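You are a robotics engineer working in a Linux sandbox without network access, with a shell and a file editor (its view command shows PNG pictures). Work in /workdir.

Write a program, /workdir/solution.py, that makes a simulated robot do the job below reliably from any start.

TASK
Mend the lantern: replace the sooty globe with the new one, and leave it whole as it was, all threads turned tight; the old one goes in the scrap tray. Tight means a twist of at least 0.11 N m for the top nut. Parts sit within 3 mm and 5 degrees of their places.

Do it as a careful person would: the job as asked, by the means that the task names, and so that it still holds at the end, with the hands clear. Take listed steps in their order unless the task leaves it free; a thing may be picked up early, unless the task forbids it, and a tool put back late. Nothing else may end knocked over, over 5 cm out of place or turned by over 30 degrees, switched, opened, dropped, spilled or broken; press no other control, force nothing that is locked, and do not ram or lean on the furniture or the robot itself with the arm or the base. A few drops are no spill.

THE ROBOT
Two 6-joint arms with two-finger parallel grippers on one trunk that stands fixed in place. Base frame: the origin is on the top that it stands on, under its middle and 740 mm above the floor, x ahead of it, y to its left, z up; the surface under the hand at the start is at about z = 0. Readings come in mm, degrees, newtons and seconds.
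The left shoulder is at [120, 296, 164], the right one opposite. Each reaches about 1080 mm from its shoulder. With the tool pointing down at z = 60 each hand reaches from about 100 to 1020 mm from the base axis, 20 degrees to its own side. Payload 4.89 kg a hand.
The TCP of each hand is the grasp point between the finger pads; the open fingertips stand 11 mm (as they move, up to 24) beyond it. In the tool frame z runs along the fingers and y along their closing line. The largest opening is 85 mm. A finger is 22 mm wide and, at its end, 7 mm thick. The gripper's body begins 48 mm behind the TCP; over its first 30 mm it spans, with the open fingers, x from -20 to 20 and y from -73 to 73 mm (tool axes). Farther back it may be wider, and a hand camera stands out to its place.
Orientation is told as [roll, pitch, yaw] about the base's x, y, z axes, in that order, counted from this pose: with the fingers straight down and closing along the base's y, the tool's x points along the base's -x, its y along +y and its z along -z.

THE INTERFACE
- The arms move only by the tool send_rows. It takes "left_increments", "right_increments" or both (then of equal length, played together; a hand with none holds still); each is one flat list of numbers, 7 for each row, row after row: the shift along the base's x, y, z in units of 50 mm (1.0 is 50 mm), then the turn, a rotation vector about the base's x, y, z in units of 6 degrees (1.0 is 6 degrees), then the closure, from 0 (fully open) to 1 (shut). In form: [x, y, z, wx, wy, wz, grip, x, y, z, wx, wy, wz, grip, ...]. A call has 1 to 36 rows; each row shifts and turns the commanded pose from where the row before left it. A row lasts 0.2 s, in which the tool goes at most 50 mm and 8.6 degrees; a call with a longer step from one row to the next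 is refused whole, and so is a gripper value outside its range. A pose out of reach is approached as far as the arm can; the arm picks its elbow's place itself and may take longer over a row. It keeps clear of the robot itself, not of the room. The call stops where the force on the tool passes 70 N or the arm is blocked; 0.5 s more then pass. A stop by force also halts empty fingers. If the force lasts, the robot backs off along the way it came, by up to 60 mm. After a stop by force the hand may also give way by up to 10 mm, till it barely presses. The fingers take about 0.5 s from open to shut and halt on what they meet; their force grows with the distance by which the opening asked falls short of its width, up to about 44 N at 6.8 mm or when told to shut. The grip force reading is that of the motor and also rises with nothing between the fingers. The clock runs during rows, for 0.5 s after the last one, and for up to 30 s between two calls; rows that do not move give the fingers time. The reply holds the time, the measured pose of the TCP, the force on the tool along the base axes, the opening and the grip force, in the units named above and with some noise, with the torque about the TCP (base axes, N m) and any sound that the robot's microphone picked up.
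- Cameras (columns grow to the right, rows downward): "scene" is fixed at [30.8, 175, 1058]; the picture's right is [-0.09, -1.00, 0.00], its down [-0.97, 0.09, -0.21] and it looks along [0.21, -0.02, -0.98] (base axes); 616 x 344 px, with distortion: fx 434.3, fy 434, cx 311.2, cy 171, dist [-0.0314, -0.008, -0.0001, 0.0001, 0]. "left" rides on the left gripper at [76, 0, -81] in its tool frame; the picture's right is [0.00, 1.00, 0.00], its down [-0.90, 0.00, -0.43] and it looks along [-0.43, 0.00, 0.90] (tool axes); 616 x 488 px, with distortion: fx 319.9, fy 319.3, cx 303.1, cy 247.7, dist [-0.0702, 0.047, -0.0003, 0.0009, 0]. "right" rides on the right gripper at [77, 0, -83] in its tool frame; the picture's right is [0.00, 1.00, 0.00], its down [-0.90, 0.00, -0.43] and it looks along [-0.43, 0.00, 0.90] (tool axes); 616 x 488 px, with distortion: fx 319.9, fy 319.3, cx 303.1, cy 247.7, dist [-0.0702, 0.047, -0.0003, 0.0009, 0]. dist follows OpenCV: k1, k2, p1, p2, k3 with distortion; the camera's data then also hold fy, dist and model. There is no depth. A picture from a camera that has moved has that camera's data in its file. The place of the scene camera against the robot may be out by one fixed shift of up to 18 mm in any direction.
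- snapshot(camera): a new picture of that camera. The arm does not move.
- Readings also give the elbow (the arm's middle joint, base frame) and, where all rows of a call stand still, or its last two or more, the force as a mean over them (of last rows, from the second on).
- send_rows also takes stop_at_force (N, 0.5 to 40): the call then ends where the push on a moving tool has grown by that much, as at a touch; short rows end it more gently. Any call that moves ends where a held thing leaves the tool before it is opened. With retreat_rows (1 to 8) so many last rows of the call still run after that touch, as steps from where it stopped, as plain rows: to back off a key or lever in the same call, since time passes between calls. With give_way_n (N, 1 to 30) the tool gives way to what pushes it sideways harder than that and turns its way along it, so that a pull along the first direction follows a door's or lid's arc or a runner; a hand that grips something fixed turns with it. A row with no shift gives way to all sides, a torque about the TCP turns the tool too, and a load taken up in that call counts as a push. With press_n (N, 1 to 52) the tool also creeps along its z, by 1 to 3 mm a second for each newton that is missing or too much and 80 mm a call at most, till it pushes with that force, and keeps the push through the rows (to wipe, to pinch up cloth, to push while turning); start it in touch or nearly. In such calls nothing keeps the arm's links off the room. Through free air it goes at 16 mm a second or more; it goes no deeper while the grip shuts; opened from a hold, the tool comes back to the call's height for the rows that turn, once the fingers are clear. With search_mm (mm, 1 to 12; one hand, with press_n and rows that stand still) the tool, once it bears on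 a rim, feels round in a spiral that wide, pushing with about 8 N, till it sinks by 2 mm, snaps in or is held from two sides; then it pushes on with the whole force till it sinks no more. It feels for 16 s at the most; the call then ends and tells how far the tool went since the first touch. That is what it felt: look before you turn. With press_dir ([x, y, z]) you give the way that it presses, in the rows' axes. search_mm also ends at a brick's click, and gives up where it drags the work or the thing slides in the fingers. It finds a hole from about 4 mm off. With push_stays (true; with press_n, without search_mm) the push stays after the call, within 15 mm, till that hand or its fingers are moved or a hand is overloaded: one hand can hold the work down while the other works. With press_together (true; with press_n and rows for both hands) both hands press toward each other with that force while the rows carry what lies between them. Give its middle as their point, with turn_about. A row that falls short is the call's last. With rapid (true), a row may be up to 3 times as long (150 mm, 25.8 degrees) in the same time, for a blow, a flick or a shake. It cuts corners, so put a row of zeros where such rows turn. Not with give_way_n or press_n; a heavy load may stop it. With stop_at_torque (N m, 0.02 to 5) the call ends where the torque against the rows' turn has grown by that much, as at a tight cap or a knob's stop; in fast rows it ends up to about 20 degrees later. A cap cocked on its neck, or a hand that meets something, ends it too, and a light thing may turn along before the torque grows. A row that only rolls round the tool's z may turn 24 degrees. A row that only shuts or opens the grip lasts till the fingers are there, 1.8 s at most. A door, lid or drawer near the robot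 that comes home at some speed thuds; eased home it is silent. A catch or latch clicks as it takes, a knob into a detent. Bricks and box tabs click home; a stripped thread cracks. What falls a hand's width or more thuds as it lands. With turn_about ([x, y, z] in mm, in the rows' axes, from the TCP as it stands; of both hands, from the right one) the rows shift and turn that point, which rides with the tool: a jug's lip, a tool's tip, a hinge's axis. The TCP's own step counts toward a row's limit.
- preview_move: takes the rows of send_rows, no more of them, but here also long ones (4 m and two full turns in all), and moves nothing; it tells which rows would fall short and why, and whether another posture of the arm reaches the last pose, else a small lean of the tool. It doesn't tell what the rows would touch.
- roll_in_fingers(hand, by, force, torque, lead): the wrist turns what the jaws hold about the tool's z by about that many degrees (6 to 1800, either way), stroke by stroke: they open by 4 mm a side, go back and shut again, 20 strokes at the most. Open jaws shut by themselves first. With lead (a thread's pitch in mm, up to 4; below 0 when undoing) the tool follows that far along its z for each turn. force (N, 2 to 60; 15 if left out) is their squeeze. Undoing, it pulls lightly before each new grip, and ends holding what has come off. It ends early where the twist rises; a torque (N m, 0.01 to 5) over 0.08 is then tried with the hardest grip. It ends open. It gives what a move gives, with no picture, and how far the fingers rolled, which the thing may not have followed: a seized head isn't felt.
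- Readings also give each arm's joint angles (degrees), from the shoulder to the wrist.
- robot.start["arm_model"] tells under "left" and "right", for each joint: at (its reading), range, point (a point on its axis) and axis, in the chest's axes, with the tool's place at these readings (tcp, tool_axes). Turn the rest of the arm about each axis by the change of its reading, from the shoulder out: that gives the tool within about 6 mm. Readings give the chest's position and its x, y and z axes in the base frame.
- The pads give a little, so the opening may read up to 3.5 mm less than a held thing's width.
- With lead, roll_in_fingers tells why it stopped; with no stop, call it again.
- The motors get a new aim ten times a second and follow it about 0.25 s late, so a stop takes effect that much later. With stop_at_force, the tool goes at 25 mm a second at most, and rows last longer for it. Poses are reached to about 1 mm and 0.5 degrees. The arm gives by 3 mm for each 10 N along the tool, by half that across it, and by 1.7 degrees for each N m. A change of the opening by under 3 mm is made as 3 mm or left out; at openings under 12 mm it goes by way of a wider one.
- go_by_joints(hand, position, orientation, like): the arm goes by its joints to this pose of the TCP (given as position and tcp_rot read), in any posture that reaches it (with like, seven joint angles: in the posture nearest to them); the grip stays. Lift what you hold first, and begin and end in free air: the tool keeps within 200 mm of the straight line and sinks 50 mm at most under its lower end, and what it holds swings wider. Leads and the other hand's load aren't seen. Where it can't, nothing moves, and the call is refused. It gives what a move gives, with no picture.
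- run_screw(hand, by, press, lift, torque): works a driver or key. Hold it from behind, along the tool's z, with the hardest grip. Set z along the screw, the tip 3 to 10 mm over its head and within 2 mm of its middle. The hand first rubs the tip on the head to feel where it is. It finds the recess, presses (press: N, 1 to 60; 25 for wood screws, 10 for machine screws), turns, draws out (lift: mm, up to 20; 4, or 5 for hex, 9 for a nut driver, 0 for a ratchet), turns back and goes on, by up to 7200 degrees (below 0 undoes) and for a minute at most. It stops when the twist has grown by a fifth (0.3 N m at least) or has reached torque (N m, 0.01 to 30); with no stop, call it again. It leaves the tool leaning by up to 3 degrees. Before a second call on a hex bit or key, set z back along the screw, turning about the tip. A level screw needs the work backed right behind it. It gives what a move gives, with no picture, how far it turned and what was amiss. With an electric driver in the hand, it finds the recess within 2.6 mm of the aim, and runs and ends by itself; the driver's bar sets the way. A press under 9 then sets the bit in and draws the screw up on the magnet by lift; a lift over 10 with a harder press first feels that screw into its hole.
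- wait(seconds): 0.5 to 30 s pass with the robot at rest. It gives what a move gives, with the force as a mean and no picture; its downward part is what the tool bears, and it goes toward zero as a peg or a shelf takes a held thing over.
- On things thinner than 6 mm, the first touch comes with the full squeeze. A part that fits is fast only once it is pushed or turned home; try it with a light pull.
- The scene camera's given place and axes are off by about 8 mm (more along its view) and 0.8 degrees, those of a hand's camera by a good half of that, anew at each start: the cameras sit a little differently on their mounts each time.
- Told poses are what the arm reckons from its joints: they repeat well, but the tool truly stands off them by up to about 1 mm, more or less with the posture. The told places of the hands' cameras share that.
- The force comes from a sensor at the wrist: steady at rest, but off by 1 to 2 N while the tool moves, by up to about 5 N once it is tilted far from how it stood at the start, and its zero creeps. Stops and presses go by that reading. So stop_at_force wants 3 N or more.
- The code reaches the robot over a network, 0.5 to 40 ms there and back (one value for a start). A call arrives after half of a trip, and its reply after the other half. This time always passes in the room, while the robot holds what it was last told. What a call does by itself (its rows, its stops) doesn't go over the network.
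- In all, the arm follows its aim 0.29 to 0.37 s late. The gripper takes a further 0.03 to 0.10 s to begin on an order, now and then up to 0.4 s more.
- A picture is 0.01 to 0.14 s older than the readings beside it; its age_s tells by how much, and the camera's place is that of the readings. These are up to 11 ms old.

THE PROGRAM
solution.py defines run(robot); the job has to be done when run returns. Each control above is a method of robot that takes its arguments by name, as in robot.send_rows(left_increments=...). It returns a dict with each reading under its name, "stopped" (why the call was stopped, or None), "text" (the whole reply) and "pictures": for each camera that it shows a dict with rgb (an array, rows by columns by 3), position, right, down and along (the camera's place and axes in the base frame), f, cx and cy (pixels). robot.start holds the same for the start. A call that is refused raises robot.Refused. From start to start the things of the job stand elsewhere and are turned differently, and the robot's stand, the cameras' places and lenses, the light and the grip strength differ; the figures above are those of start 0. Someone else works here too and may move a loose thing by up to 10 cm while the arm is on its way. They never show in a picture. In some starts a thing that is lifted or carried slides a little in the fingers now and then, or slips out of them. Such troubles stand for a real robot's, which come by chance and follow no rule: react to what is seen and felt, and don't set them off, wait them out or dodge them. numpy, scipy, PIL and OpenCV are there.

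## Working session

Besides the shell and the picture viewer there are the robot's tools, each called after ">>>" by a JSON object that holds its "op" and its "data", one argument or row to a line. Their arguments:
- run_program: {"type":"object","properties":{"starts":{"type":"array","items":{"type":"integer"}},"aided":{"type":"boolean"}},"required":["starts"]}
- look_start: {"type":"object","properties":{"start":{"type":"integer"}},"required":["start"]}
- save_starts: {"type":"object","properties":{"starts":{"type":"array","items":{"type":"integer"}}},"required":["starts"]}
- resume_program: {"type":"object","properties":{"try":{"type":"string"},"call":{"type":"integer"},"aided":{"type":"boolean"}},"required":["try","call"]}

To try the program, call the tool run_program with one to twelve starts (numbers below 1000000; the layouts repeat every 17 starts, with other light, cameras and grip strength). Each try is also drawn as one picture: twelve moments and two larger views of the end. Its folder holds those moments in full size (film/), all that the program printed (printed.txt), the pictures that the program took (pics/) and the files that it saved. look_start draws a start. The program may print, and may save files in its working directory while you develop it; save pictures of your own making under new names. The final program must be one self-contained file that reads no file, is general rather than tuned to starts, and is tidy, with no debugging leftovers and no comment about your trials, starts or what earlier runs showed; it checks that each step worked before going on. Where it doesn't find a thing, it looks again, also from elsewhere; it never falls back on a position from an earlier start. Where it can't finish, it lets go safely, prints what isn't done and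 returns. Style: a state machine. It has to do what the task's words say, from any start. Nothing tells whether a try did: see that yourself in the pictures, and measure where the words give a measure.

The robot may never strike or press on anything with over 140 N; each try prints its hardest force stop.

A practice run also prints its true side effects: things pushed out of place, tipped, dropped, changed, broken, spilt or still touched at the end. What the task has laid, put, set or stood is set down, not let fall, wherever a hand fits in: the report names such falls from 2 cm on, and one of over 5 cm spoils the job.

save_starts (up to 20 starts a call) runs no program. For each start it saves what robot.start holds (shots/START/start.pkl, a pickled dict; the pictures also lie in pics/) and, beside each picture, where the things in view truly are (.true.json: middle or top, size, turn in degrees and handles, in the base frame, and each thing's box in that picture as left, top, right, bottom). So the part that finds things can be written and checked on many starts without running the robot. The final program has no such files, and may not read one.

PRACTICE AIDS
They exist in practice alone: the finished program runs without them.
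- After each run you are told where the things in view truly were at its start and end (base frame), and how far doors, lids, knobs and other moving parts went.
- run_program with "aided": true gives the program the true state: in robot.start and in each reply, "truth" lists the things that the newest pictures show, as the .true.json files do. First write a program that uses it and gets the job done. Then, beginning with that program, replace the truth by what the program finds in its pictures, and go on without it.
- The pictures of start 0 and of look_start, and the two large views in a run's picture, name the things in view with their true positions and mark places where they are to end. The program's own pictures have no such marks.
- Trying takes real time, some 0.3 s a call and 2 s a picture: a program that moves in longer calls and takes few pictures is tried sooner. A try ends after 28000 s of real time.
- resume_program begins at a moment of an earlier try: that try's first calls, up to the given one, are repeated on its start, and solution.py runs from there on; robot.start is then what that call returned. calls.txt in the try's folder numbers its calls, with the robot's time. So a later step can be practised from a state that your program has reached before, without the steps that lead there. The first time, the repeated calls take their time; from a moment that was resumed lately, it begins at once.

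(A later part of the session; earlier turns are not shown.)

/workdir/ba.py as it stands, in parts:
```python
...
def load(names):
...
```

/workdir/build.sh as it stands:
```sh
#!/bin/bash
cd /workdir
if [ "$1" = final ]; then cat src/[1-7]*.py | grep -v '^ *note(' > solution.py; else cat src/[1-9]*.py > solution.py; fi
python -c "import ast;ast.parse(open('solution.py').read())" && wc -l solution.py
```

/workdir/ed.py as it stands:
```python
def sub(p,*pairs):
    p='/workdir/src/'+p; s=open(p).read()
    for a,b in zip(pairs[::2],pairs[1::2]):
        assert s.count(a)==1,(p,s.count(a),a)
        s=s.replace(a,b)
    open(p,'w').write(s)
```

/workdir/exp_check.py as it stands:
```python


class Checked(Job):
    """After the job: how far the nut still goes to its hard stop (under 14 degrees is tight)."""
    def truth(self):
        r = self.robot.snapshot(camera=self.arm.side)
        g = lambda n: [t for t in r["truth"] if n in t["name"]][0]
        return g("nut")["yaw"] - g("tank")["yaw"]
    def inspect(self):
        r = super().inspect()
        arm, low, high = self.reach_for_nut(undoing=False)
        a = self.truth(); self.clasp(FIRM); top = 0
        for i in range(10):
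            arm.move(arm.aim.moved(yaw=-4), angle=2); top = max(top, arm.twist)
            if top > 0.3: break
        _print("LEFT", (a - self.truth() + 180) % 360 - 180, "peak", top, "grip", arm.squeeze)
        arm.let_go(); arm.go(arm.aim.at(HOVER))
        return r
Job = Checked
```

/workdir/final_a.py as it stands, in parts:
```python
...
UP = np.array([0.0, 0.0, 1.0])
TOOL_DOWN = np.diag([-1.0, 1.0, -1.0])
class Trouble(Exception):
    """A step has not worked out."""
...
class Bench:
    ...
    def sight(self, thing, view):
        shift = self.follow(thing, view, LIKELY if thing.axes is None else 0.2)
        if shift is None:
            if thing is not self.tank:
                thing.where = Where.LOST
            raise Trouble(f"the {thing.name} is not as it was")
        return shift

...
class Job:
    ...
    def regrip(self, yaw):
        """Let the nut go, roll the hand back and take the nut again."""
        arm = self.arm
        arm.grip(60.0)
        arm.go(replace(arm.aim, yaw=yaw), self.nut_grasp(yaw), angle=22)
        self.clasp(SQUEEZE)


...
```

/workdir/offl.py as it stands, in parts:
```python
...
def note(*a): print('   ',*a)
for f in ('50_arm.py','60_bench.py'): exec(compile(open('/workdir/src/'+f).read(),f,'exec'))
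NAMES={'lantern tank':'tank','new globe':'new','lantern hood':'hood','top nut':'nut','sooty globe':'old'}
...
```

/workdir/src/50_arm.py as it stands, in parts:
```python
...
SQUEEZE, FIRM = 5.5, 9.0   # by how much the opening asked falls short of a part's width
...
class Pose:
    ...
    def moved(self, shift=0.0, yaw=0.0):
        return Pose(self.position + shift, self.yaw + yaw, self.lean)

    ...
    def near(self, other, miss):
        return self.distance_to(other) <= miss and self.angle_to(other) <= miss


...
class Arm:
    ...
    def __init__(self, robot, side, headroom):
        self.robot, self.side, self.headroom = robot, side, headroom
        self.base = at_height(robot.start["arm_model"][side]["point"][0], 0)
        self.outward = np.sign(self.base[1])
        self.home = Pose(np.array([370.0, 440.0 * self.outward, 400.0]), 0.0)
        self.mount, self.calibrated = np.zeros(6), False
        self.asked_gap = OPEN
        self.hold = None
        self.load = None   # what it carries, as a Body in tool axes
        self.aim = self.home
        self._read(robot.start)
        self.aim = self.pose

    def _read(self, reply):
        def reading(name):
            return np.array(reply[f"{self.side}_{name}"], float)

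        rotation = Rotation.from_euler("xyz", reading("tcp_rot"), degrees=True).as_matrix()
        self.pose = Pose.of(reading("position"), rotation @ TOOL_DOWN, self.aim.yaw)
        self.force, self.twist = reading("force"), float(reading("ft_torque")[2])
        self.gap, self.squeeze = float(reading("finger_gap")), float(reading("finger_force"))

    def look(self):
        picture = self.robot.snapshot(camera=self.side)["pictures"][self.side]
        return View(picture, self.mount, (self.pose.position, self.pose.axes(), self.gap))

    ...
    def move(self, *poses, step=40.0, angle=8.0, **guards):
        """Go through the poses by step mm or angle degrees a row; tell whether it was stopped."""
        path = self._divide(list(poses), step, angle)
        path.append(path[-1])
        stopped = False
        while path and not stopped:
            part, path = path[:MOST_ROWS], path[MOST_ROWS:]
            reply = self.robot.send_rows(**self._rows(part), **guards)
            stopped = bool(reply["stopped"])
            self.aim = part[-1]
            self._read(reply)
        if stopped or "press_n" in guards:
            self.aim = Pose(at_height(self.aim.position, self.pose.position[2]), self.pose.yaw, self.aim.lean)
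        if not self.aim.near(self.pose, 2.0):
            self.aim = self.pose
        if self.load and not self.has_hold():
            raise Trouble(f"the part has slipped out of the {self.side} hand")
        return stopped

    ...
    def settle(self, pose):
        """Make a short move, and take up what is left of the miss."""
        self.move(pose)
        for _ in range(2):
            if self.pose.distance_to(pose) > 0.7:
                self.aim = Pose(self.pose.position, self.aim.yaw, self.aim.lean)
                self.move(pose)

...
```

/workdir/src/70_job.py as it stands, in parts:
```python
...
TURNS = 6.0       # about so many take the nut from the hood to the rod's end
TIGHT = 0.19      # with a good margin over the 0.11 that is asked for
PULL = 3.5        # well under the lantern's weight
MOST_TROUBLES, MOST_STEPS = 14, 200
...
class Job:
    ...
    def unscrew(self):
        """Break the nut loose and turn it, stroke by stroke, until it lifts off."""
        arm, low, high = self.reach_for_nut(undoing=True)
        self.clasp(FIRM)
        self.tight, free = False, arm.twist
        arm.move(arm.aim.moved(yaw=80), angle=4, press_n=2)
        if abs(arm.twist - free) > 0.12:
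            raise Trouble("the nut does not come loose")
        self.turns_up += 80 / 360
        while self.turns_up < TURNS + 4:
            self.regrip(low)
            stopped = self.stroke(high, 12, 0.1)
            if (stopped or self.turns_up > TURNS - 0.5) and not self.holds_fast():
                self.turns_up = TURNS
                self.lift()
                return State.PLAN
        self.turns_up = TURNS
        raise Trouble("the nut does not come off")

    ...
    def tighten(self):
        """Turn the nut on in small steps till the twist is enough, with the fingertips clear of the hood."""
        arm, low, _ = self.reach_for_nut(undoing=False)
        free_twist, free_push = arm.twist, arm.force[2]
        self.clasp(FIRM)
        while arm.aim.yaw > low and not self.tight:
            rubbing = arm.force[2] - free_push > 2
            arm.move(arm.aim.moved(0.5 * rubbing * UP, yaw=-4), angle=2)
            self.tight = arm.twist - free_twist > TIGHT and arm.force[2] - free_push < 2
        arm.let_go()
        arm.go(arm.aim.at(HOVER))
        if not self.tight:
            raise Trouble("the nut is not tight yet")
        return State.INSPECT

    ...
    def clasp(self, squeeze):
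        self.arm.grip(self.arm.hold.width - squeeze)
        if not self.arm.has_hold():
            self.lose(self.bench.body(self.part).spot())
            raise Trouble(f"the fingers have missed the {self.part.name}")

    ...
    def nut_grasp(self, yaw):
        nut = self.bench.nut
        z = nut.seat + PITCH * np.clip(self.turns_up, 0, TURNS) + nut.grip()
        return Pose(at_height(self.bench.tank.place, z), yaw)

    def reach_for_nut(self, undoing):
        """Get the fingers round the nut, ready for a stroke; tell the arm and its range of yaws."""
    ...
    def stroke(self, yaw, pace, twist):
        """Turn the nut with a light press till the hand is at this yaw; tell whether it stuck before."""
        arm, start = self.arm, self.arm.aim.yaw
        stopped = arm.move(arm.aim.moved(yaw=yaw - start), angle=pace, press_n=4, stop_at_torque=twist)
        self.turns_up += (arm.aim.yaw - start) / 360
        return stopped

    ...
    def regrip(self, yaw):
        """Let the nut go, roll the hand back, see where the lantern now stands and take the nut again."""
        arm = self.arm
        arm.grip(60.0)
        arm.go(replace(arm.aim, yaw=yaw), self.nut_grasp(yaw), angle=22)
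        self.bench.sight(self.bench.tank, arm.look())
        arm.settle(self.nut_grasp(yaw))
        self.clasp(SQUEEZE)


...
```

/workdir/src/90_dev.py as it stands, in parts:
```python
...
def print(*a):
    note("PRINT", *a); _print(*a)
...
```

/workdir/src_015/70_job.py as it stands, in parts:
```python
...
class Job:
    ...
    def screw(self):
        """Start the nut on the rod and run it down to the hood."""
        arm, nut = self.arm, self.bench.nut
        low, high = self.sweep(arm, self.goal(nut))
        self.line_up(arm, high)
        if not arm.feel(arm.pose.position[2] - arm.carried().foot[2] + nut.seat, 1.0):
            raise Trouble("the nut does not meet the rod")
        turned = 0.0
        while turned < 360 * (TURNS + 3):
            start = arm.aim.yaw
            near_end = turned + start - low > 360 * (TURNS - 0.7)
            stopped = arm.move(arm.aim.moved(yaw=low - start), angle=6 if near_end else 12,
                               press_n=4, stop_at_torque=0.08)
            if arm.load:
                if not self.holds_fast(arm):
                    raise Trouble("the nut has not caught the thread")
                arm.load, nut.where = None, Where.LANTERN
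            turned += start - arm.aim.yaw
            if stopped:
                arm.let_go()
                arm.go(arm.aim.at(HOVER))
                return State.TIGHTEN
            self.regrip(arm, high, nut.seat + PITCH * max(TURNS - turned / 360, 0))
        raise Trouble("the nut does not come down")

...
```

```bash
cd /workdir && python - <<'E'
import pickle
L=pickle.load(open('/workdir/runs/037_start48/log.pkl','rb'))
for n in (104,105): print(L[n][2]['time'],L[n][2]['left_ft_torque'],[round(x,2) for x in L[n][1]['left_increments'][:7]],L[n][2]['text'].split('chest axes')[1][50:500])
E
grep -h "slipped" runs/02[2-8]*/printed.txt runs/031*/printed.txt | sort | uniq -c; for f in $(grep -l "PRINT.*slipped" runs/02[2-8]*/log.txt); do echo -n "${f:5:11} "; grep -B1 "PRINT.*slipped" $f | grep -E "^[0-9]" | sed -E 's/^([0-9]+ [0-9.]+) ([a-z_/]+) . (x[0-9]+) [^[]*(\[[^]]*\]).* (g[0-9./]+) stopped in row ([0-9]+)[^:]*: (.{22}).*/\2 \3 \4 \5 r\6 \7/' | cut -c1-150; done; python lg.py 037_start52 | grep -B14 "PRINT thread" | cut -c1-150; python lg.py 037_start35 | grep -B5 "PRINT take" | cut -c1-170
```

```text
199.2 [0.11, 0.03, -0.01] [0.0, 0.0, 0.01, 0.0, 0.0, 0.0, 0.77] 0]]
201.0 [0.11, 0.11, 0.0] [0.0, 0.0, 0.06, 0.0, 0.0, 0.0, 0.77] 0]]
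stopped in row 2 (left hand): the force on the tool changed by as much as was asked; the commanded pose now lies on the row's line, as far along as the tool got
      5 park: the part has slipped out of the left hand
     25 plan: the part has slipped out of the left hand
      2 plan: the part has slipped out of the right hand
      1 scrap: the part has slipped out of the left hand
      2 take: the part has slipped out of the left hand
      1 thread: the part has slipped out of the left hand
022_start13 82 188.1 plan/move l x2  [414.3, -35.5, 135.9] [-0.5, -28.9, 96.6] F[-1.1, -0.5, -0.6] T-0.07 g85.3/0.0 heard: thud
park/set_down/travel/go/move x25 [362.2, -36.0, 53.5] g18.5/0.1 r21 the held thing left th
park/set_down/travel/go/move x33 [261.9, -51.9, 51.8] g18.5/0.1 r33 the held thing left th
518 866.1 plan/move l x2  [285.4, 152.0, 234.7] [0.4, 0.2, 122.7] F[-0.5, 0.3, 0.9] T0.0 g85.3/0.1 heard: thud
659 1067.8 plan/move l x2  [190.6, -9.3, 123.1] [0.1, -8.5, 94.5] F[-0.3, -0.1, 0.0] T0.0 g85.3/0.1 heard: thud
022_start2/ 88 182.5 plan/move l x2  [306.8, -40.5, 234.1] [0.1, -0.1, 102.8] F[-0.2, -0.3, 0.4] T0.03 g85.1/0.1 heard: thud
192 330.8 plan/move l x2  [280.3, -82.5, 234.4] [-0.2, 0.0, 83.1] F[0.6, -0.3, -0.2] T0.01 g85.1/0.2 heard: thud
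349 497.2 plan/move l x2  [291.8, -109.1, 235.6] [-0.3, 0.3, 97.4] F[-0.4, -0.5, -1.1] T0.01 g85.1/0.0 heard: thud
022_start3/ 80 170.7 plan/move l x2  [121.4, 141.7, 235.2] [-0.2, -0.2, 10.5] F[-0.1, 0.0, -0.1] T-0.01 g85.3/0.0 heard: thud
022_start5/ 81 168.4 plan/move l x2  [327.9, 161.0, 233.8] [0.0, -0.1, 126.8] F[0.2, 1.7, 0.3] T0.01 g85.1/0.1 heard: thud
take/lift/draw_clear/feel/move x5 [357.8, 7.2, 42.7] g19.4/0.1 r5 the held thing left th
park/set_down/travel/go/move x17 [265.8, 7.1, 56.7] g19.8/0.1 r9 the held thing left th
023_start13 83 180.1 plan/move l x2  [414.4, -34.9, 135.1] [0.3, -28.4, 96.2] F[-1.2, -0.2, -0.3] T-0.1 g85.3/0.0 heard: thud
164 308.2 plan/move l x2  [286.0, 151.7, 234.6] [0.1, -0.3, 122.4] F[0.1, -0.6, 0.4] T0.03 g85.3/0.0 heard: thud
023_start2/ 83 169.9 plan/move l x2  [410.1, 125.6, 122.2] [0.1, -5.2, 126.4] F[-0.2, -0.3, -0.6] T0.0 g85.1/0.0 heard: thud
128 230.7 plan/move l x2  [409.4, 184.8, 206.5] [0.4, -26.2, -0.8] F[0.3, -0.1, -0.1] T0.02 g84.7/0.0 heard: thud
172 290.5 plan/move l x2  [310.7, -48.1, 234.6] [-0.3, 0.0, -2.7] F[0.5, 0.1, -0.5] T0.02 g85.1/0.0 heard: thud
023_start5/ 80 169.5 plan/move l x2  [328.5, 161.2, 233.6] [-0.1, 0.0, 127.0] F[0.5, 0.5, 0.0] T0.01 g85.1/0.0 heard: thud
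023_start7/ 83 171.2 plan/move l x2  [295.5, -149.8, 142.8] [0.1, -12.2, 94.9] F[0.1, 0.1, -0.3] T0.01 g85.1/0.0 heard: thud
168 299.7 plan/move l x2  [39.7, 144.6, 235.0] [0.1, 0.0, 25.0] F[0.4, -0.1, 0.1] T0.01 g85.1/0.1 heard: thud
316 452.5 plan/move l x2  [240.3, -79.6, 186.1] [-0.1, -16.5, 94.8] F[0.3, -0.2, 0.0] T0.01 g85.1/0.0 heard: thud
024_start0/ 102 205.5 plan/move l x2  [440.2, -50.5, 130.1] [-0.1, 0.2, -38.3] F[-0.3, -0.2, -0.2] T-0.01 g85.1/0.0 
147 269.7 plan/move l x2  [182.3, 154.6, 247.2] [0.0, 0.0, -38.2] F[-0.2, -0.2, 0.1] T-0.01 g85.1/0.1 heard: thud
024_start11 105 208.8 plan/move l x2  [435.1, -45.3, 156.4] [0.0, -8.8, -8.2] F[-0.5, 0.2, 0.2] T-0.03 g85.2/0.3 
168 295.7 plan/move r x2  [474.7, -79.8, 129.6] [0.4, -74.8, 24.4] F[0.4, 0.4, 1.0] T-0.01 g85.2/0.0 
024_start14 105 207.1 plan/move l x2  [158.9, 32.4, 246.7] [0.1, 0.2, -56.3] F[0.6, 0.1, -0.7] T0.0 g85.3/0.0 
240 392.2 plan/move r x2  [206.2, 9.9, 246.8] [0.1, -0.1, 54.1] F[1.2, 0.1, -0.1] T-0.02 g85.3/0.1 heard: thud
408 614.4 plan/move l x2  [145.3, -100.3, 220.7] [0.0, -6.3, -66.0] F[-0.4, 0.2, -1.7] T0.01 g85.3/0.0 heard: thud
024_start4/ 106 203.7 plan/move l x2  [249.8, -50.2, 129.6] [-0.1, 0.2, -52.7] F[0.2, 0.0, 0.8] T-0.01 g85.2/0.0 heard: thud
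151 267.7 plan/move l x2  [273.7, 224.6, 247.4] [-0.1, 0.4, -14.8] F[0.3, 0.4, 0.2] T-0.02 g84.8/0.1 
325 517.0 plan/move l x2  [250.4, -50.4, 110.2] [-0.1, -19.9, -52.7] F[0.8, 1.6, -1.0] T-0.1 g85.2/0.0 
025_start42 scrap/travel/go/move x21 [321.9, 192.2, 141.1] g66.8/40.8 r13 the force on the tool 
028_start61 thread/line_up/travel/go/move x17 [255.0, -66.2, 78.0] g19.6/0.1 r6 the held thing left th
028_start62 park/set_down/travel/go/move x16 [284.1, -175.0, 53.7] g19.1/0.0 r15 the held thing left th
286 462.9 thread/holds_fast/feel l x16 {saf: 6.911744421846397} [209.1,4.2,226.4] [-0.2,0.0,156.7] F[0.1,0.0,-0.1] T-0.01 g24.3/16.5
287 470.8 thread/line_up/tr l x36 [209.4,3.7,245.6] [-0.2,-0.4,73.2] F[0.3,0.9,-1.3] T0.0 g24.3/16.4
288 472.4 thread/line_up/tr l x5 [209.4,3.7,231.3] [-0.2,-0.4,97.0] F[0.1,0.3,-0.4] T0.0 g24.3/16.5
289 473.4 thread/line_up/tr l x2 [208.7,5.8,232.2] [-0.2,-0.4,97.0] F[0.4,0.2,0.3] T0.0 g24.3/16.7
290 thread..past_load SNAP nut[209,6,216]y84t0
 * look_past_load v1 1 12 [207.66 5.62 205.99] d [0.14 0.01 0.04] lean [0.22 0.05] sup 0.22
 * look_past_load v1 1 12 [207.66 5.63 205.95] d [0.14 0.02 8. ] lean [0.22 0.05] sup 0.22
 * look_past_load v1 1 12 [207.47 5.61 193.62] d [-0.05 0. 3.67] lean [0.22 0.03] sup 0.31
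 * follow v1 3 58 [207.52 5.63 0. ] d [0.12 0.18 0. ] sup 0.89
291 474.6 thread/line_up/settle l x2 [208.7,5.8,226.0] [-0.2,-0.4,97.0] F[0.5,0.0,-1.3] T0.0 g24.3/16.5
292 475.7 thread/settle l x2 [208.8,7.6,225.9] [-0.2,-0.4,97.0] F[0.0,0.0,-0.7] T0.01 g24.3/16.1
293 478.0 thread/feel l x17 {saf: 3.5} [208.4,7.7,220.7] [-0.2,-0.4,97.0] F[0.0,0.8,0.8] T0.0 g24.3/16.6 STOP 9 force on
294 484.0 thread/stroke l x27 {press_n: 4,sat: 0.08} [207.8,7.4,220.0] [0.0,0.0,156.3] F[-2.7,-2.4,2.8] T0.0 g24.3/16.3
295 487.9 thread/holds_fast/feel l x16 {saf: 8.070557952810574} [208.5,8.2,225.6] [-0.4,0.2,156.7] F[-0.1,0.1,-0.9] T-0.01 g24.3/16.5
 * PRINT thread: the nut does not catch the thread
164 take../travel/rise l x8 [341.0,-252.6,319.6] [-0.4,0.1,-59.6] F[0.3,-0.2,-0.6] T-0.01 g85.1/0.0
165 take../overlook/tr l x5 [283.7,-287.0,319.8] [-0.3,0.1,-59.6] F[0.8,0.0,-0.5] T0.0 g85.1/0.0
166 take..overlook SNAP 
 * follow v1 1 29 [ 273.94 -293.68 0. ] d [-9.9 -6. 0. ] sup 1.00
167 270.6 take/close_in/go l x7 [276.5,-291.7,148.5] [-0.3,0.2,-59.6] F[0.5,-0.3,-0.2] T0.01 g85.1/0.0
 * PRINT take: the left hand falls short
```

```bash
cd /workdir && grep -c "look_past_load" runs/026_start48/log.txt; grep "fit look_past_load" runs/026_start48/log.txt | awk '{print $(NF)}' | tr '\n' ' '; sed -n '103,107p' runs/037_start48/calls.txt; cat > solution.py <<'E'
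def run(robot):
    def show(tag, r):
        s = robot.snapshot(camera="left")
        print(tag, r["left_position"], r["left_force"], r["left_finger_gap"], r["left_finger_force"], str(r.get("stopped"))[:40], [(t["name"][-3:], t["centre"], t["tilt"]) for t in s["truth"] if t["name"][-3:] in ("ank", "nut")])
    show("start", robot.start)
    g = 1 - 19.5 / 85
    for i in range(6):
        show(i, robot.send_rows(left_increments=[0, 0, 0.03, 0, 0, 0, g, 0, 0, 0, 0, 0, 0, g]))
E
```

```text
52
0.34 0.37 0.32 0.31 0.33 0.24 0.81 0.81 0.33 0.86 0.86 0.39 0.95 0.95 0.19 0.90 0.92 0.21 0.95 0.96 0.95 0.78 0.78 0.79 0.85 0.85 0.33 0.84 0.84 0.26 0.77 0.78 0.17 0.14 0.17 0.28 0.26 0.29 0.25 103 195.3 s send_rows
104 199.2 s send_rows
105 201.0 s send_rows
106 202.5 s send_rows
107 204.1 s send_rows
```

>>> {"op": "resume_program", "data": {
  "try": "037_start48",
  "call": 104,
  "aided": true
}}

```text
start 48: the program ran to its end; ended at 206 s after 13 calls; force stops 0; side effects: lantern nut is still touched; picture: runs/038_start48/film.png
truly, at the start (base frame, mm): lantern tank middle [207.0, 47.0, 97.0], turned -109.0 degrees; new globe middle [295.0, -127.0, 35.0], turned 3.0 degrees; lantern hood middle [207.0, 47.0, 165.0], turned -109.0 degrees; top nut middle [207.0, 47.0, 194.0], turned -109.0 degrees; scrap tray top [280.0, 350.0, 4.0], turned -90.0 degrees; lantern leaflet middle [562.0, 404.0, 133.0], turned -91.0 degrees
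truly, at the end (base frame, mm): lantern tank middle [204.0, 48.0, 97.0], turned -100.0 degrees; new globe middle [295.0, -127.0, 35.0], turned 3.0 degrees; lantern hood middle [203.0, 48.0, 165.0], turned -100.0 degrees; top nut middle [194.0, 40.0, 197.0], turned 145.0 degrees; scrap tray middle [280.0, 350.0, 13.0], turned -90.0 degrees
start [200.4, 49.1, 222.9] [0.1, -0.7, -0.9] 25.2 20.5 None [('ank', [204.0, 48.0, 97.0], 0), ('nut', [201.0, 46.0, 206.0], 1)]
0 [200.5, 49.0, 224.7] [0.2, -0.9, -1.5] 25.2 19.9 None [('ank', [204.0, 48.0, 97.0], 0), ('nut', [201.0, 46.0, 208.0], 1)]
1 [200.3, 48.9, 227.6] [-2.7, -0.7, 1.9] 23.2 1.0 None [('ank', [204.0, 48.0, 97.0], 0), ('nut', [198.0, 43.0, 199.0], 46)]
2 [200.2, 48.8, 228.9] [-1.0, -0.1, -0.2] 19.6 0.8 stopped in row 1 (left hand): the held t [('ank', [204.0, 48.0, 97.0], 0), ('nut', [199.0, 44.0, 200.0], 39)]
3 [200.2, 48.8, 229.9] [-0.3, -0.2, -1.1] 19.2 0.5 None [('ank', [204.0, 48.0, 97.0], 0), ('nut', [198.0, 43.0, 199.0], 51)]
4 [200.1, 48.8, 232.1] [-0.3, 0.2, -0.5] 19.2 0.4 None [('ank', [204.0, 48.0, 97.0], 0), ('nut', [195.0, 41.0, 198.0], 69)]
5 [200.2, 48.7, 232.8] [0.0, -0.1, -0.5] 19.2 0.2 None [('ank', [204.0, 48.0, 97.0], 0), ('nut', [194.0, 40.0, 197.0], 73)]
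```

```bash
cd /workdir && cat > solution.py <<'E'
def run(robot):
    def show(tag, r):
        s = robot.snapshot(camera="left")
        print(tag, r["time"], r["left_position"], r["left_tcp_rot"], r["left_force"], r["left_ft_torque"][2], str(r.get("stopped"))[:30], [(t["name"][-3:], t["centre"][:2], t["yaw"]) for t in s["truth"] if t["name"][-3:] in ("ank", "nut")])
    show("start", robot.start)
    g = 1 - 19.5 / 85
    show("still", robot.send_rows(left_increments=[0, 0, 0, 0, 0, 0, g] * 4, give_way_n=1))
    for i in range(4):
        try:
            show(i, robot.send_rows(left_increments=[0, 0, 0, 0, 0, 2, g] * 6 + [0, 0, 0, 0, 0, 0, g], press_n=4, give_way_n=1.5, stop_at_torque=0.1))
        except robot.Refused as e:
            print(e); break
E
```

```text
(no output)
```

>>> {"op": "resume_program", "data": {
  "try": "037_start59",
  "call": 45,
  "aided": true
}}

```text
start 59: the program ran to its end; ended at 72 s after 11 calls; force stops 0; side effects: lantern nut is still touched; picture: runs/039_start59/film.png
truly, at the start (base frame, mm): lantern tank middle [216.0, 108.0, 97.0], turned -68.0 degrees; new globe middle [99.0, -43.0, 35.0], turned 29.0 degrees; lantern hood middle [216.0, 108.0, 165.0], turned -68.0 degrees; top nut middle [216.0, 108.0, 194.0], turned -68.0 degrees; scrap tray top [375.0, 332.0, 4.0], turned -135.0 degrees; lantern leaflet middle [572.0, 24.0, 133.0], turned -148.0 degrees; scrap tray middle [375.0, 332.0, 13.0], turned -135.0 degrees
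truly, at the end (base frame, mm): lantern tank middle [215.0, 106.0, 97.0], turned -65.0 degrees; new globe middle [99.0, -43.0, 35.0], turned 29.0 degrees; lantern hood middle [215.0, 106.0, 165.0], turned -65.0 degrees; top nut middle [215.0, 106.0, 195.0], turned -80.0 degrees; scrap tray top [375.0, 332.0, 4.0], turned -135.0 degrees; scrap tray middle [375.0, 332.0, 13.0], turned -135.0 degrees; lantern leaflet middle [572.0, 24.0, 133.0], turned -148.0 degrees
start 62.3 [214.1, 105.2, 212.0] [-0.2, 0.0, 168.5] [0.2, 2.6, 0.8] -0.03 None [('ank', [215.0, 106.0], -65.0), ('nut', [215.0, 105.0], -8.0)]
still 63.7 [214.4, 105.8, 211.8] [0.0, 0.0, 168.5] [0.1, 2.0, 0.7] -0.02 None [('ank', [215.0, 106.0], -65.0), ('nut', [215.0, 106.0], -8.0)]
0 65.8 [214.7, 105.5, 211.9] [0.0, 0.1, -119.4] [-0.2, 1.0, 5.6] -0.04 None [('ank', [215.0, 106.0], -65.0), ('nut', [215.0, 106.0], 64.0)]
1 67.8 [215.1, 105.4, 212.2] [0.0, -0.1, -47.6] [-0.8, -2.5, 2.7] -0.03 None [('ank', [215.0, 106.0], -65.0), ('nut', [215.0, 106.0], 136.0)]
2 69.8 [215.2, 105.8, 212.3] [0.1, -0.2, 24.7] [-1.0, 1.1, 5.6] -0.03 None [('ank', [215.0, 106.0], -65.0), ('nut', [215.0, 106.0], -152.0)]
3 71.9 [214.8, 106.4, 212.5] [0.1, -0.1, 96.7] [-0.8, 1.1, 3.3] -0.02 None [('ank', [215.0, 106.0], -65.0), ('nut', [215.0, 106.0], -80.0)]
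```

```bash
cd /workdir && for s in 59 49 77; do python lg.py 037_start$s | grep -E "^[0-9]+ ([0-9.]+ )?tighten" | grep -v "close_in/\|overlook\|/go \|let_go" | cut -c1-120 | sed 's/tighten//' | head -13; done
```

```text
317 ..close_in SNAP tank[215,96,97]y-71t0 new[216,96,119]y51t0 hood[215,96,164]y-65t0 nut[215,96,194]y157t0
320 ..close_in SNAP 
323 533.2 /clasp/grip l x2 [213.9,94.0,211.2] [0.2,-0.1,107.1] F[3.2,0.3,0.4] T0.01 g24.8/19.6
324 534.6  l x4 [212.7,93.5,211.1] [0.3,0.0,103.4] F[-1.1,0.5,0.6] T0.11 g24.8/18.6
325 536.1  l x4 [212.6,93.5,211.1] [0.3,0.1,99.5] F[0.8,-0.4,0.3] T0.12 g24.8/19.3
326 537.5  l x4 [213.2,93.8,211.1] [0.3,0.0,95.5] F[0.4,0.1,1.3] T0.1 g24.8/19.1
327 538.9  l x4 [213.1,93.8,211.1] [0.3,0.0,91.5] F[0.0,-0.1,1.3] T0.18 g24.8/19.4
328 540.3  l x4 [213.0,93.9,211.1] [0.3,0.0,87.5] F[1.3,-1.1,0.4] T0.2 g24.8/19.3
329 541.8  l x4 [212.9,93.9,211.0] [0.3,0.1,83.6] F[0.9,-0.3,0.9] T0.17 g25.2/19.4
330 543.2  l x4 [212.8,94.0,211.0] [0.3,0.1,79.5] F[0.6,-0.1,0.6] T0.13 g25.2/19.8
331 544.6  l x4 [212.7,94.0,211.0] [0.3,0.1,75.6] F[1.2,-0.7,0.4] T0.08 g25.2/19.5
332 546.0  l x4 [212.9,93.8,211.0] [0.4,0.1,71.3] F[-2.6,0.0,1.4] T0.05 g24.8/19.3
333 547.5  l x4 [212.7,93.7,211.0] [0.4,0.2,67.6] F[-2.1,0.3,0.9] T0.02 g24.8/18.5
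321 ..close_in SNAP tank[196,40,97]y-152t0 new[197,39,119]y28t0 hood[196,40,164]y-153t0 nut[196,40,194]y-164t0
324 ..close_in SNAP 
327 537.6 /clasp/grip l x2 [195.9,38.7,210.7] [-0.1,-0.2,99.0] F[-1.1,0.5,0.5] T0.04 g24.8/25.4
328 539.1  l x4 [195.9,38.6,210.7] [0.0,-0.2,94.8] F[-0.8,0.8,0.9] T-0.01 g24.8/24.7
329 540.5  l x4 [195.8,38.9,210.7] [0.0,-0.2,91.1] F[-0.4,0.7,0.1] T0.11 g24.4/24.8
330 541.9  l x4 [196.0,39.1,210.7] [0.1,-0.2,87.1] F[-0.6,0.6,0.4] T0.15 g24.4/24.8
331 543.3  l x4 [195.9,39.1,210.7] [0.1,-0.2,83.4] F[-0.8,0.3,0.4] T0.14 g24.4/25.2
332 544.8  l x4 [195.8,39.1,210.7] [0.1,-0.1,79.5] F[-0.8,0.8,0.3] T0.17 g24.4/24.2
333 546.2  l x4 [195.8,39.1,210.7] [0.1,-0.1,75.2] F[-1.0,1.1,1.1] T0.17 g24.4/24.7
334 547.6  l x4 [196.2,39.6,210.8] [0.1,-0.1,71.4] F[-0.9,1.1,1.5] T0.23 g24.8/24.9
298 ..close_in SNAP tank[237,109,97]y-151t0 new[237,109,119]y73t0 hood[238,109,164]y-146t0 nut[237,109,194]y-139t
301 ..close_in SNAP 
304 514.1 /clasp/grip l x2 [238.2,107.6,211.5] [0.7,0.0,112.3] F[-2.7,-1.7,1.5] T0.01 g24.8/22.9
305 515.6  l x4 [238.7,108.2,211.5] [0.5,-0.1,108.8] F[-1.0,1.8,1.5] T0.09 g24.8/23.2
306 517.1  l x4 [238.8,107.1,211.5] [0.5,-0.1,104.7] F[0.9,-0.9,0.9] T0.11 g24.8/24.1
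307 518.6  l x4 [238.0,107.6,211.4] [0.5,0.0,100.6] F[-0.9,0.3,1.4] T0.16 g24.8/23.3
308 520.1  l x4 [238.9,107.8,211.5] [0.4,-0.1,96.4] F[0.0,2.4,1.1] T0.09 g24.8/23.2
309 521.6  l x4 [238.9,107.8,211.5] [0.5,-0.1,92.7] F[-1.5,-0.3,1.3] T0.18 g24.8/23.4
310 523.2  l x4 [238.8,107.9,211.5] [0.4,0.1,89.0] F[-1.3,-0.6,1.3] T0.25 g24.8/23.1
```

```bash
cd /workdir && cat > solution.py <<'E'
def run(robot):
    def show(tag, r):
        s = robot.snapshot(camera="left")
        print(tag, r["left_position"], r["left_tcp_rot"], r["left_force"], r["left_ft_torque"][2], str(r.get("stopped"))[:18], [(t["centre"][:2], t["yaw"]) for t in s["truth"] if t["name"][-3:] in ("ank", "nut")])
        return r
    r = show("start", robot.start)
    g = 1 - 16 / 85
    still = [0, 0, 0, 0, 0, 0, g]
    for i in range(3):
        r = show("undo", robot.send_rows(left_increments=[0, 0, 0, 0, 0, 4 / 6, g] * 20 + still, press_n=4, give_way_n=2))
        r = show("run", robot.send_rows(left_increments=[0, 0, 0, 0, 0, -1, g] * 20 + still, press_n=4, give_way_n=2, stop_at_torque=0.08))
        kw = dict(give_way_n=2) if i != 1 else {}
        r = show("tight", robot.send_rows(left_increments=[0, 0, 0, 0, 0, -1 / 3, g] * 30 + still, press_n=4, stop_at_torque=0.2 - r["left_ft_torque"][2], **kw))
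E
```

```text
(no output)
```

>>> {"op": "resume_program", "data": {
  "try": "037_start59",
  "call": 38,
  "aided": true
}}

```text
start 59: the program ran to its end; ended at 86 s after 19 calls; force stops 0; side effects: lantern hood is still touched; lantern nut is still touched; picture: runs/040_start59/film.png
truly, at the start (base frame, mm): lantern tank middle [216.0, 108.0, 97.0], turned -68.0 degrees; new globe middle [99.0, -43.0, 35.0], turned 29.0 degrees; lantern hood middle [216.0, 108.0, 165.0], turned -68.0 degrees; top nut middle [216.0, 108.0, 194.0], turned -68.0 degrees; scrap tray top [375.0, 332.0, 4.0], turned -135.0 degrees; lantern leaflet middle [572.0, 24.0, 133.0], turned -148.0 degrees; scrap tray middle [375.0, 332.0, 13.0], turned -135.0 degrees
truly, at the end (base frame, mm): lantern tank middle [215.0, 106.0, 97.0], turned -65.0 degrees; new globe middle [99.0, -43.0, 35.0], turned 29.0 degrees; lantern hood middle [216.0, 106.0, 165.0], turned -66.0 degrees; top nut middle [215.0, 106.0, 194.0], turned -65.0 degrees; scrap tray top [375.0, 332.0, 4.0], turned -135.0 degrees; scrap tray middle [375.0, 332.0, 13.0], turned -135.0 degrees; lantern leaflet middle [572.0, 24.0, 133.0], turned -148.0 degrees
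start [214.1, 106.4, 210.4] [-0.1, -0.1, 168.3] [0.7, 2.4, 0.4] 0.02 None [([216.0, 107.0], -68.0), ([216.0, 106.0], -68.0)]
undo [214.5, 105.0, 209.2] [0.2, -0.1, -111.7] [3.8, -0.6, 3.3] -0.03 None [([215.0, 106.0], -65.0), ([215.0, 106.0], -8.0)]
run [214.2, 105.4, 209.0] [0.2, -0.2, -150.6] [0.7, -0.3, 1.3] -0.07 stopped in row 8 ( [([215.0, 106.0], -65.0), ([215.0, 106.0], -47.0)]
tight [214.0, 106.0, 208.6] [0.2, -0.2, -172.1] [0.4, 0.0, 0.8] -0.12 stopped in row 12  [([215.0, 106.0], -65.0), ([215.0, 106.0], -65.0)]
undo [214.8, 105.0, 208.2] [0.2, -0.1, -91.7] [0.3, -0.2, 5.8] -0.03 None [([215.0, 106.0], -65.0), ([215.0, 106.0], 12.0)]
run [214.2, 105.6, 208.1] [0.3, -0.2, -152.5] [-0.1, -0.3, 0.7] -0.1 stopped in row 12  [([215.0, 106.0], -65.0), ([215.0, 106.0], -48.0)]
tight [214.3, 105.9, 207.8] [0.2, -0.3, -173.1] [0.7, -0.6, 0.9] -0.08 stopped in row 11  [([215.0, 106.0], -65.0), ([215.0, 106.0], -65.0)]
undo [214.7, 105.3, 207.9] [0.1, -0.1, -92.8] [3.0, -0.1, 5.0] -0.03 None [([215.0, 106.0], -65.0), ([215.0, 106.0], 11.0)]
run [214.3, 105.6, 207.8] [0.0, -0.2, -150.6] [0.7, -0.4, 0.4] -0.08 stopped in row 12  [([215.0, 106.0], -65.0), ([215.0, 106.0], -47.0)]
tight [214.5, 105.7, 207.6] [0.0, -0.2, -171.9] [-0.1, -0.1, 1.2] -0.14 stopped in row 12  [([215.0, 106.0], -65.0), ([215.0, 106.0], -65.0)]
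```

```bash
cd /workdir && python - <<'E'
from ed import sub
sub('70_job.py',
'''        self.clasp(FIRM)
        self.tight, free = False, arm.twist
        arm.move(arm.aim.moved(yaw=80), angle=4, press_n=2)
        if abs(arm.twist - free) > 0.12:
            raise Trouble("the nut does not come loose")
        self.turns_up += 80 / 360
''','''        self.tight, free = False, arm.twist
        self.clasp(FIRM)
        if self.stroke(low + 80, 4, 0.5) or abs(arm.twist - free) > 0.12:
            raise Trouble("the nut does not come loose")
''',
'''        """Turn the nut on in small steps till the twist is enough, with the fingertips clear of the hood."""
        arm, low, _ = self.reach_for_nut(undoing=False)
        free_twist, free_push = arm.twist, arm.force[2]
        self.clasp(FIRM)
        while arm.aim.yaw > low and not self.tight:
            rubbing = arm.force[2] - free_push > 2
            arm.move(arm.aim.moved(0.5 * rubbing * UP, yaw=-4), angle=2)
            self.tight = arm.twist - free_twist > TIGHT and arm.force[2] - free_push < 2
''','''        """Turn the nut on slowly, with a firm grip, till the twist is enough."""
        arm, low, high = self.reach_for_nut(undoing=False)
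        free = arm.twist
        self.clasp(FIRM)
        for yaw in np.arange(high - 60, low, -60):
            self.tight = "torque" in self.stroke(yaw, 2, max(TIGHT - (arm.twist - free), 0.05))
            if self.tight:
                break
''',
'TIGHT = 0.19      # with a good margin over the 0.11 that is asked for\n','TIGHT = 0.2       # well over the 0.11 that is asked for\n',
'''        """Let the nut go, roll the hand back, see where the lantern now stands and take the nut again."""
''','''        """Let the nut go, roll the hand back and take the nut again."""
''',
'''        self.bench.sight(self.bench.tank, arm.look())
        arm.settle(self.nut_grasp(yaw))
''','',
'''        """Turn the nut with a light press till the hand is at this yaw; tell whether it stuck before."""
        arm, start = self.arm, self.arm.aim.yaw
        stopped = arm.move(arm.aim.moved(yaw=yaw - start), angle=pace, press_n=4, stop_at_torque=twist)
''','''        """Turn the nut till the hand is at this yaw or the twist has grown by so much; tell what stopped it.

        The hand presses lightly and gives way to the sides, so that the lantern stays flat on the table.
        """
        arm, start = self.arm, self.arm.aim.yaw
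        stopped = arm.move(replace(arm.aim, yaw=yaw), angle=pace, press_n=4, give_way_n=2, stop_at_torque=twist)
''')
sub('50_arm.py',
'''by step mm or angle degrees a row; tell whether it was stopped."""''','''by step mm or angle degrees a row; tell what stopped it, if anything."""''',
'''        stopped = False
''','''        stopped = ""
''',
'''stopped = bool(reply["stopped"])''','''stopped = reply["stopped"] or ""''',
'''        if stopped or "press_n" in guards:
''','''        if stopped:
''',
'''        if not self.aim.near(self.pose, 2.0):
''','''        if "give_way_n" in guards or not self.aim.near(self.pose, 2.0):
''')
E
grep -n "press_n\|\.feel(\|met = \|stopped" src/70_job.py | cut -c1-140; ./build.sh && cat exp_check.py >> solution.py
```

```text
134:            stopped = self.stroke(high, 12, 0.1)
135:            if (stopped or self.turns_up > TURNS - 0.5) and not self.holds_fast():
202:            if arm.feel(arm.aim.moved((nut.seat - arm.carried().foot[2]) * UP), 1.0):
218:            stopped = self.stroke(low, 6 if near_end else 12, 0.08)
219:            if stopped and self.turns_up < 1.5:
224:            jams = jams + 1 if stopped else 0
546:            if not arm.feel(grasp, 4.0) and (arm.hold.way or bench.sight(thing, arm.look()) < 2):
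571:                arm.feel(start, 4.0)
582:        if rise > 0 and arm.feel(arm.aim.moved(rise * UP), 4.0, force=4.5):
596:        met = arm.feel(arm.aim.moved(-30 * UP), 1.5)
628:            met = self.part is self.bench.new and arm.aim.distance_to(seated) > 20 and arm.feel(seated.backed(12), 5.0)
629:            met = met or arm.feel(seated.backed(-6), 1.5)
662:        """Turn the nut till the hand is at this yaw or the twist has grown by so much; tell what stopped it.
667:        stopped = arm.move(replace(arm.aim, yaw=yaw), angle=pace, press_n=4, give_way_n=2, stop_at_torque=twist)
669:        return stopped
674:        fast = arm.feel(start.moved(7 * UP), 0.5, force=length(arm.force) + PULL) or arm.force[2] < -PULL - 2
1821 solution.py
```

```bash
cd /workdir && python - <<'E'
from ed import sub
sub('50_arm.py',
'''        self.aim = self.home
        self._read(robot.start)
''','''        self._read(robot.start, self.home.yaw)
''',
'''    def _read(self, reply):
''','''    def _read(self, reply, near_yaw):
''',
'rotation @ TOOL_DOWN, self.aim.yaw)','rotation @ TOOL_DOWN, near_yaw)',
'''            self.aim = part[-1]
            self._read(reply)
''','''            self._read(reply, (self.aim.yaw + part[-1].yaw) / 2)
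            self.aim = part[-1]
''')
E
grep -n "_read(" src/*.py exp_*.py; ./build.sh && cat exp_check.py >> solution.py
```

```text
src/50_arm.py:95:        self._read(robot.start, self.home.yaw)
src/50_arm.py:98:    def _read(self, reply, near_yaw):
src/50_arm.py:222:            self._read(reply, (self.aim.yaw + part[-1].yaw) / 2)
1820 solution.py
```

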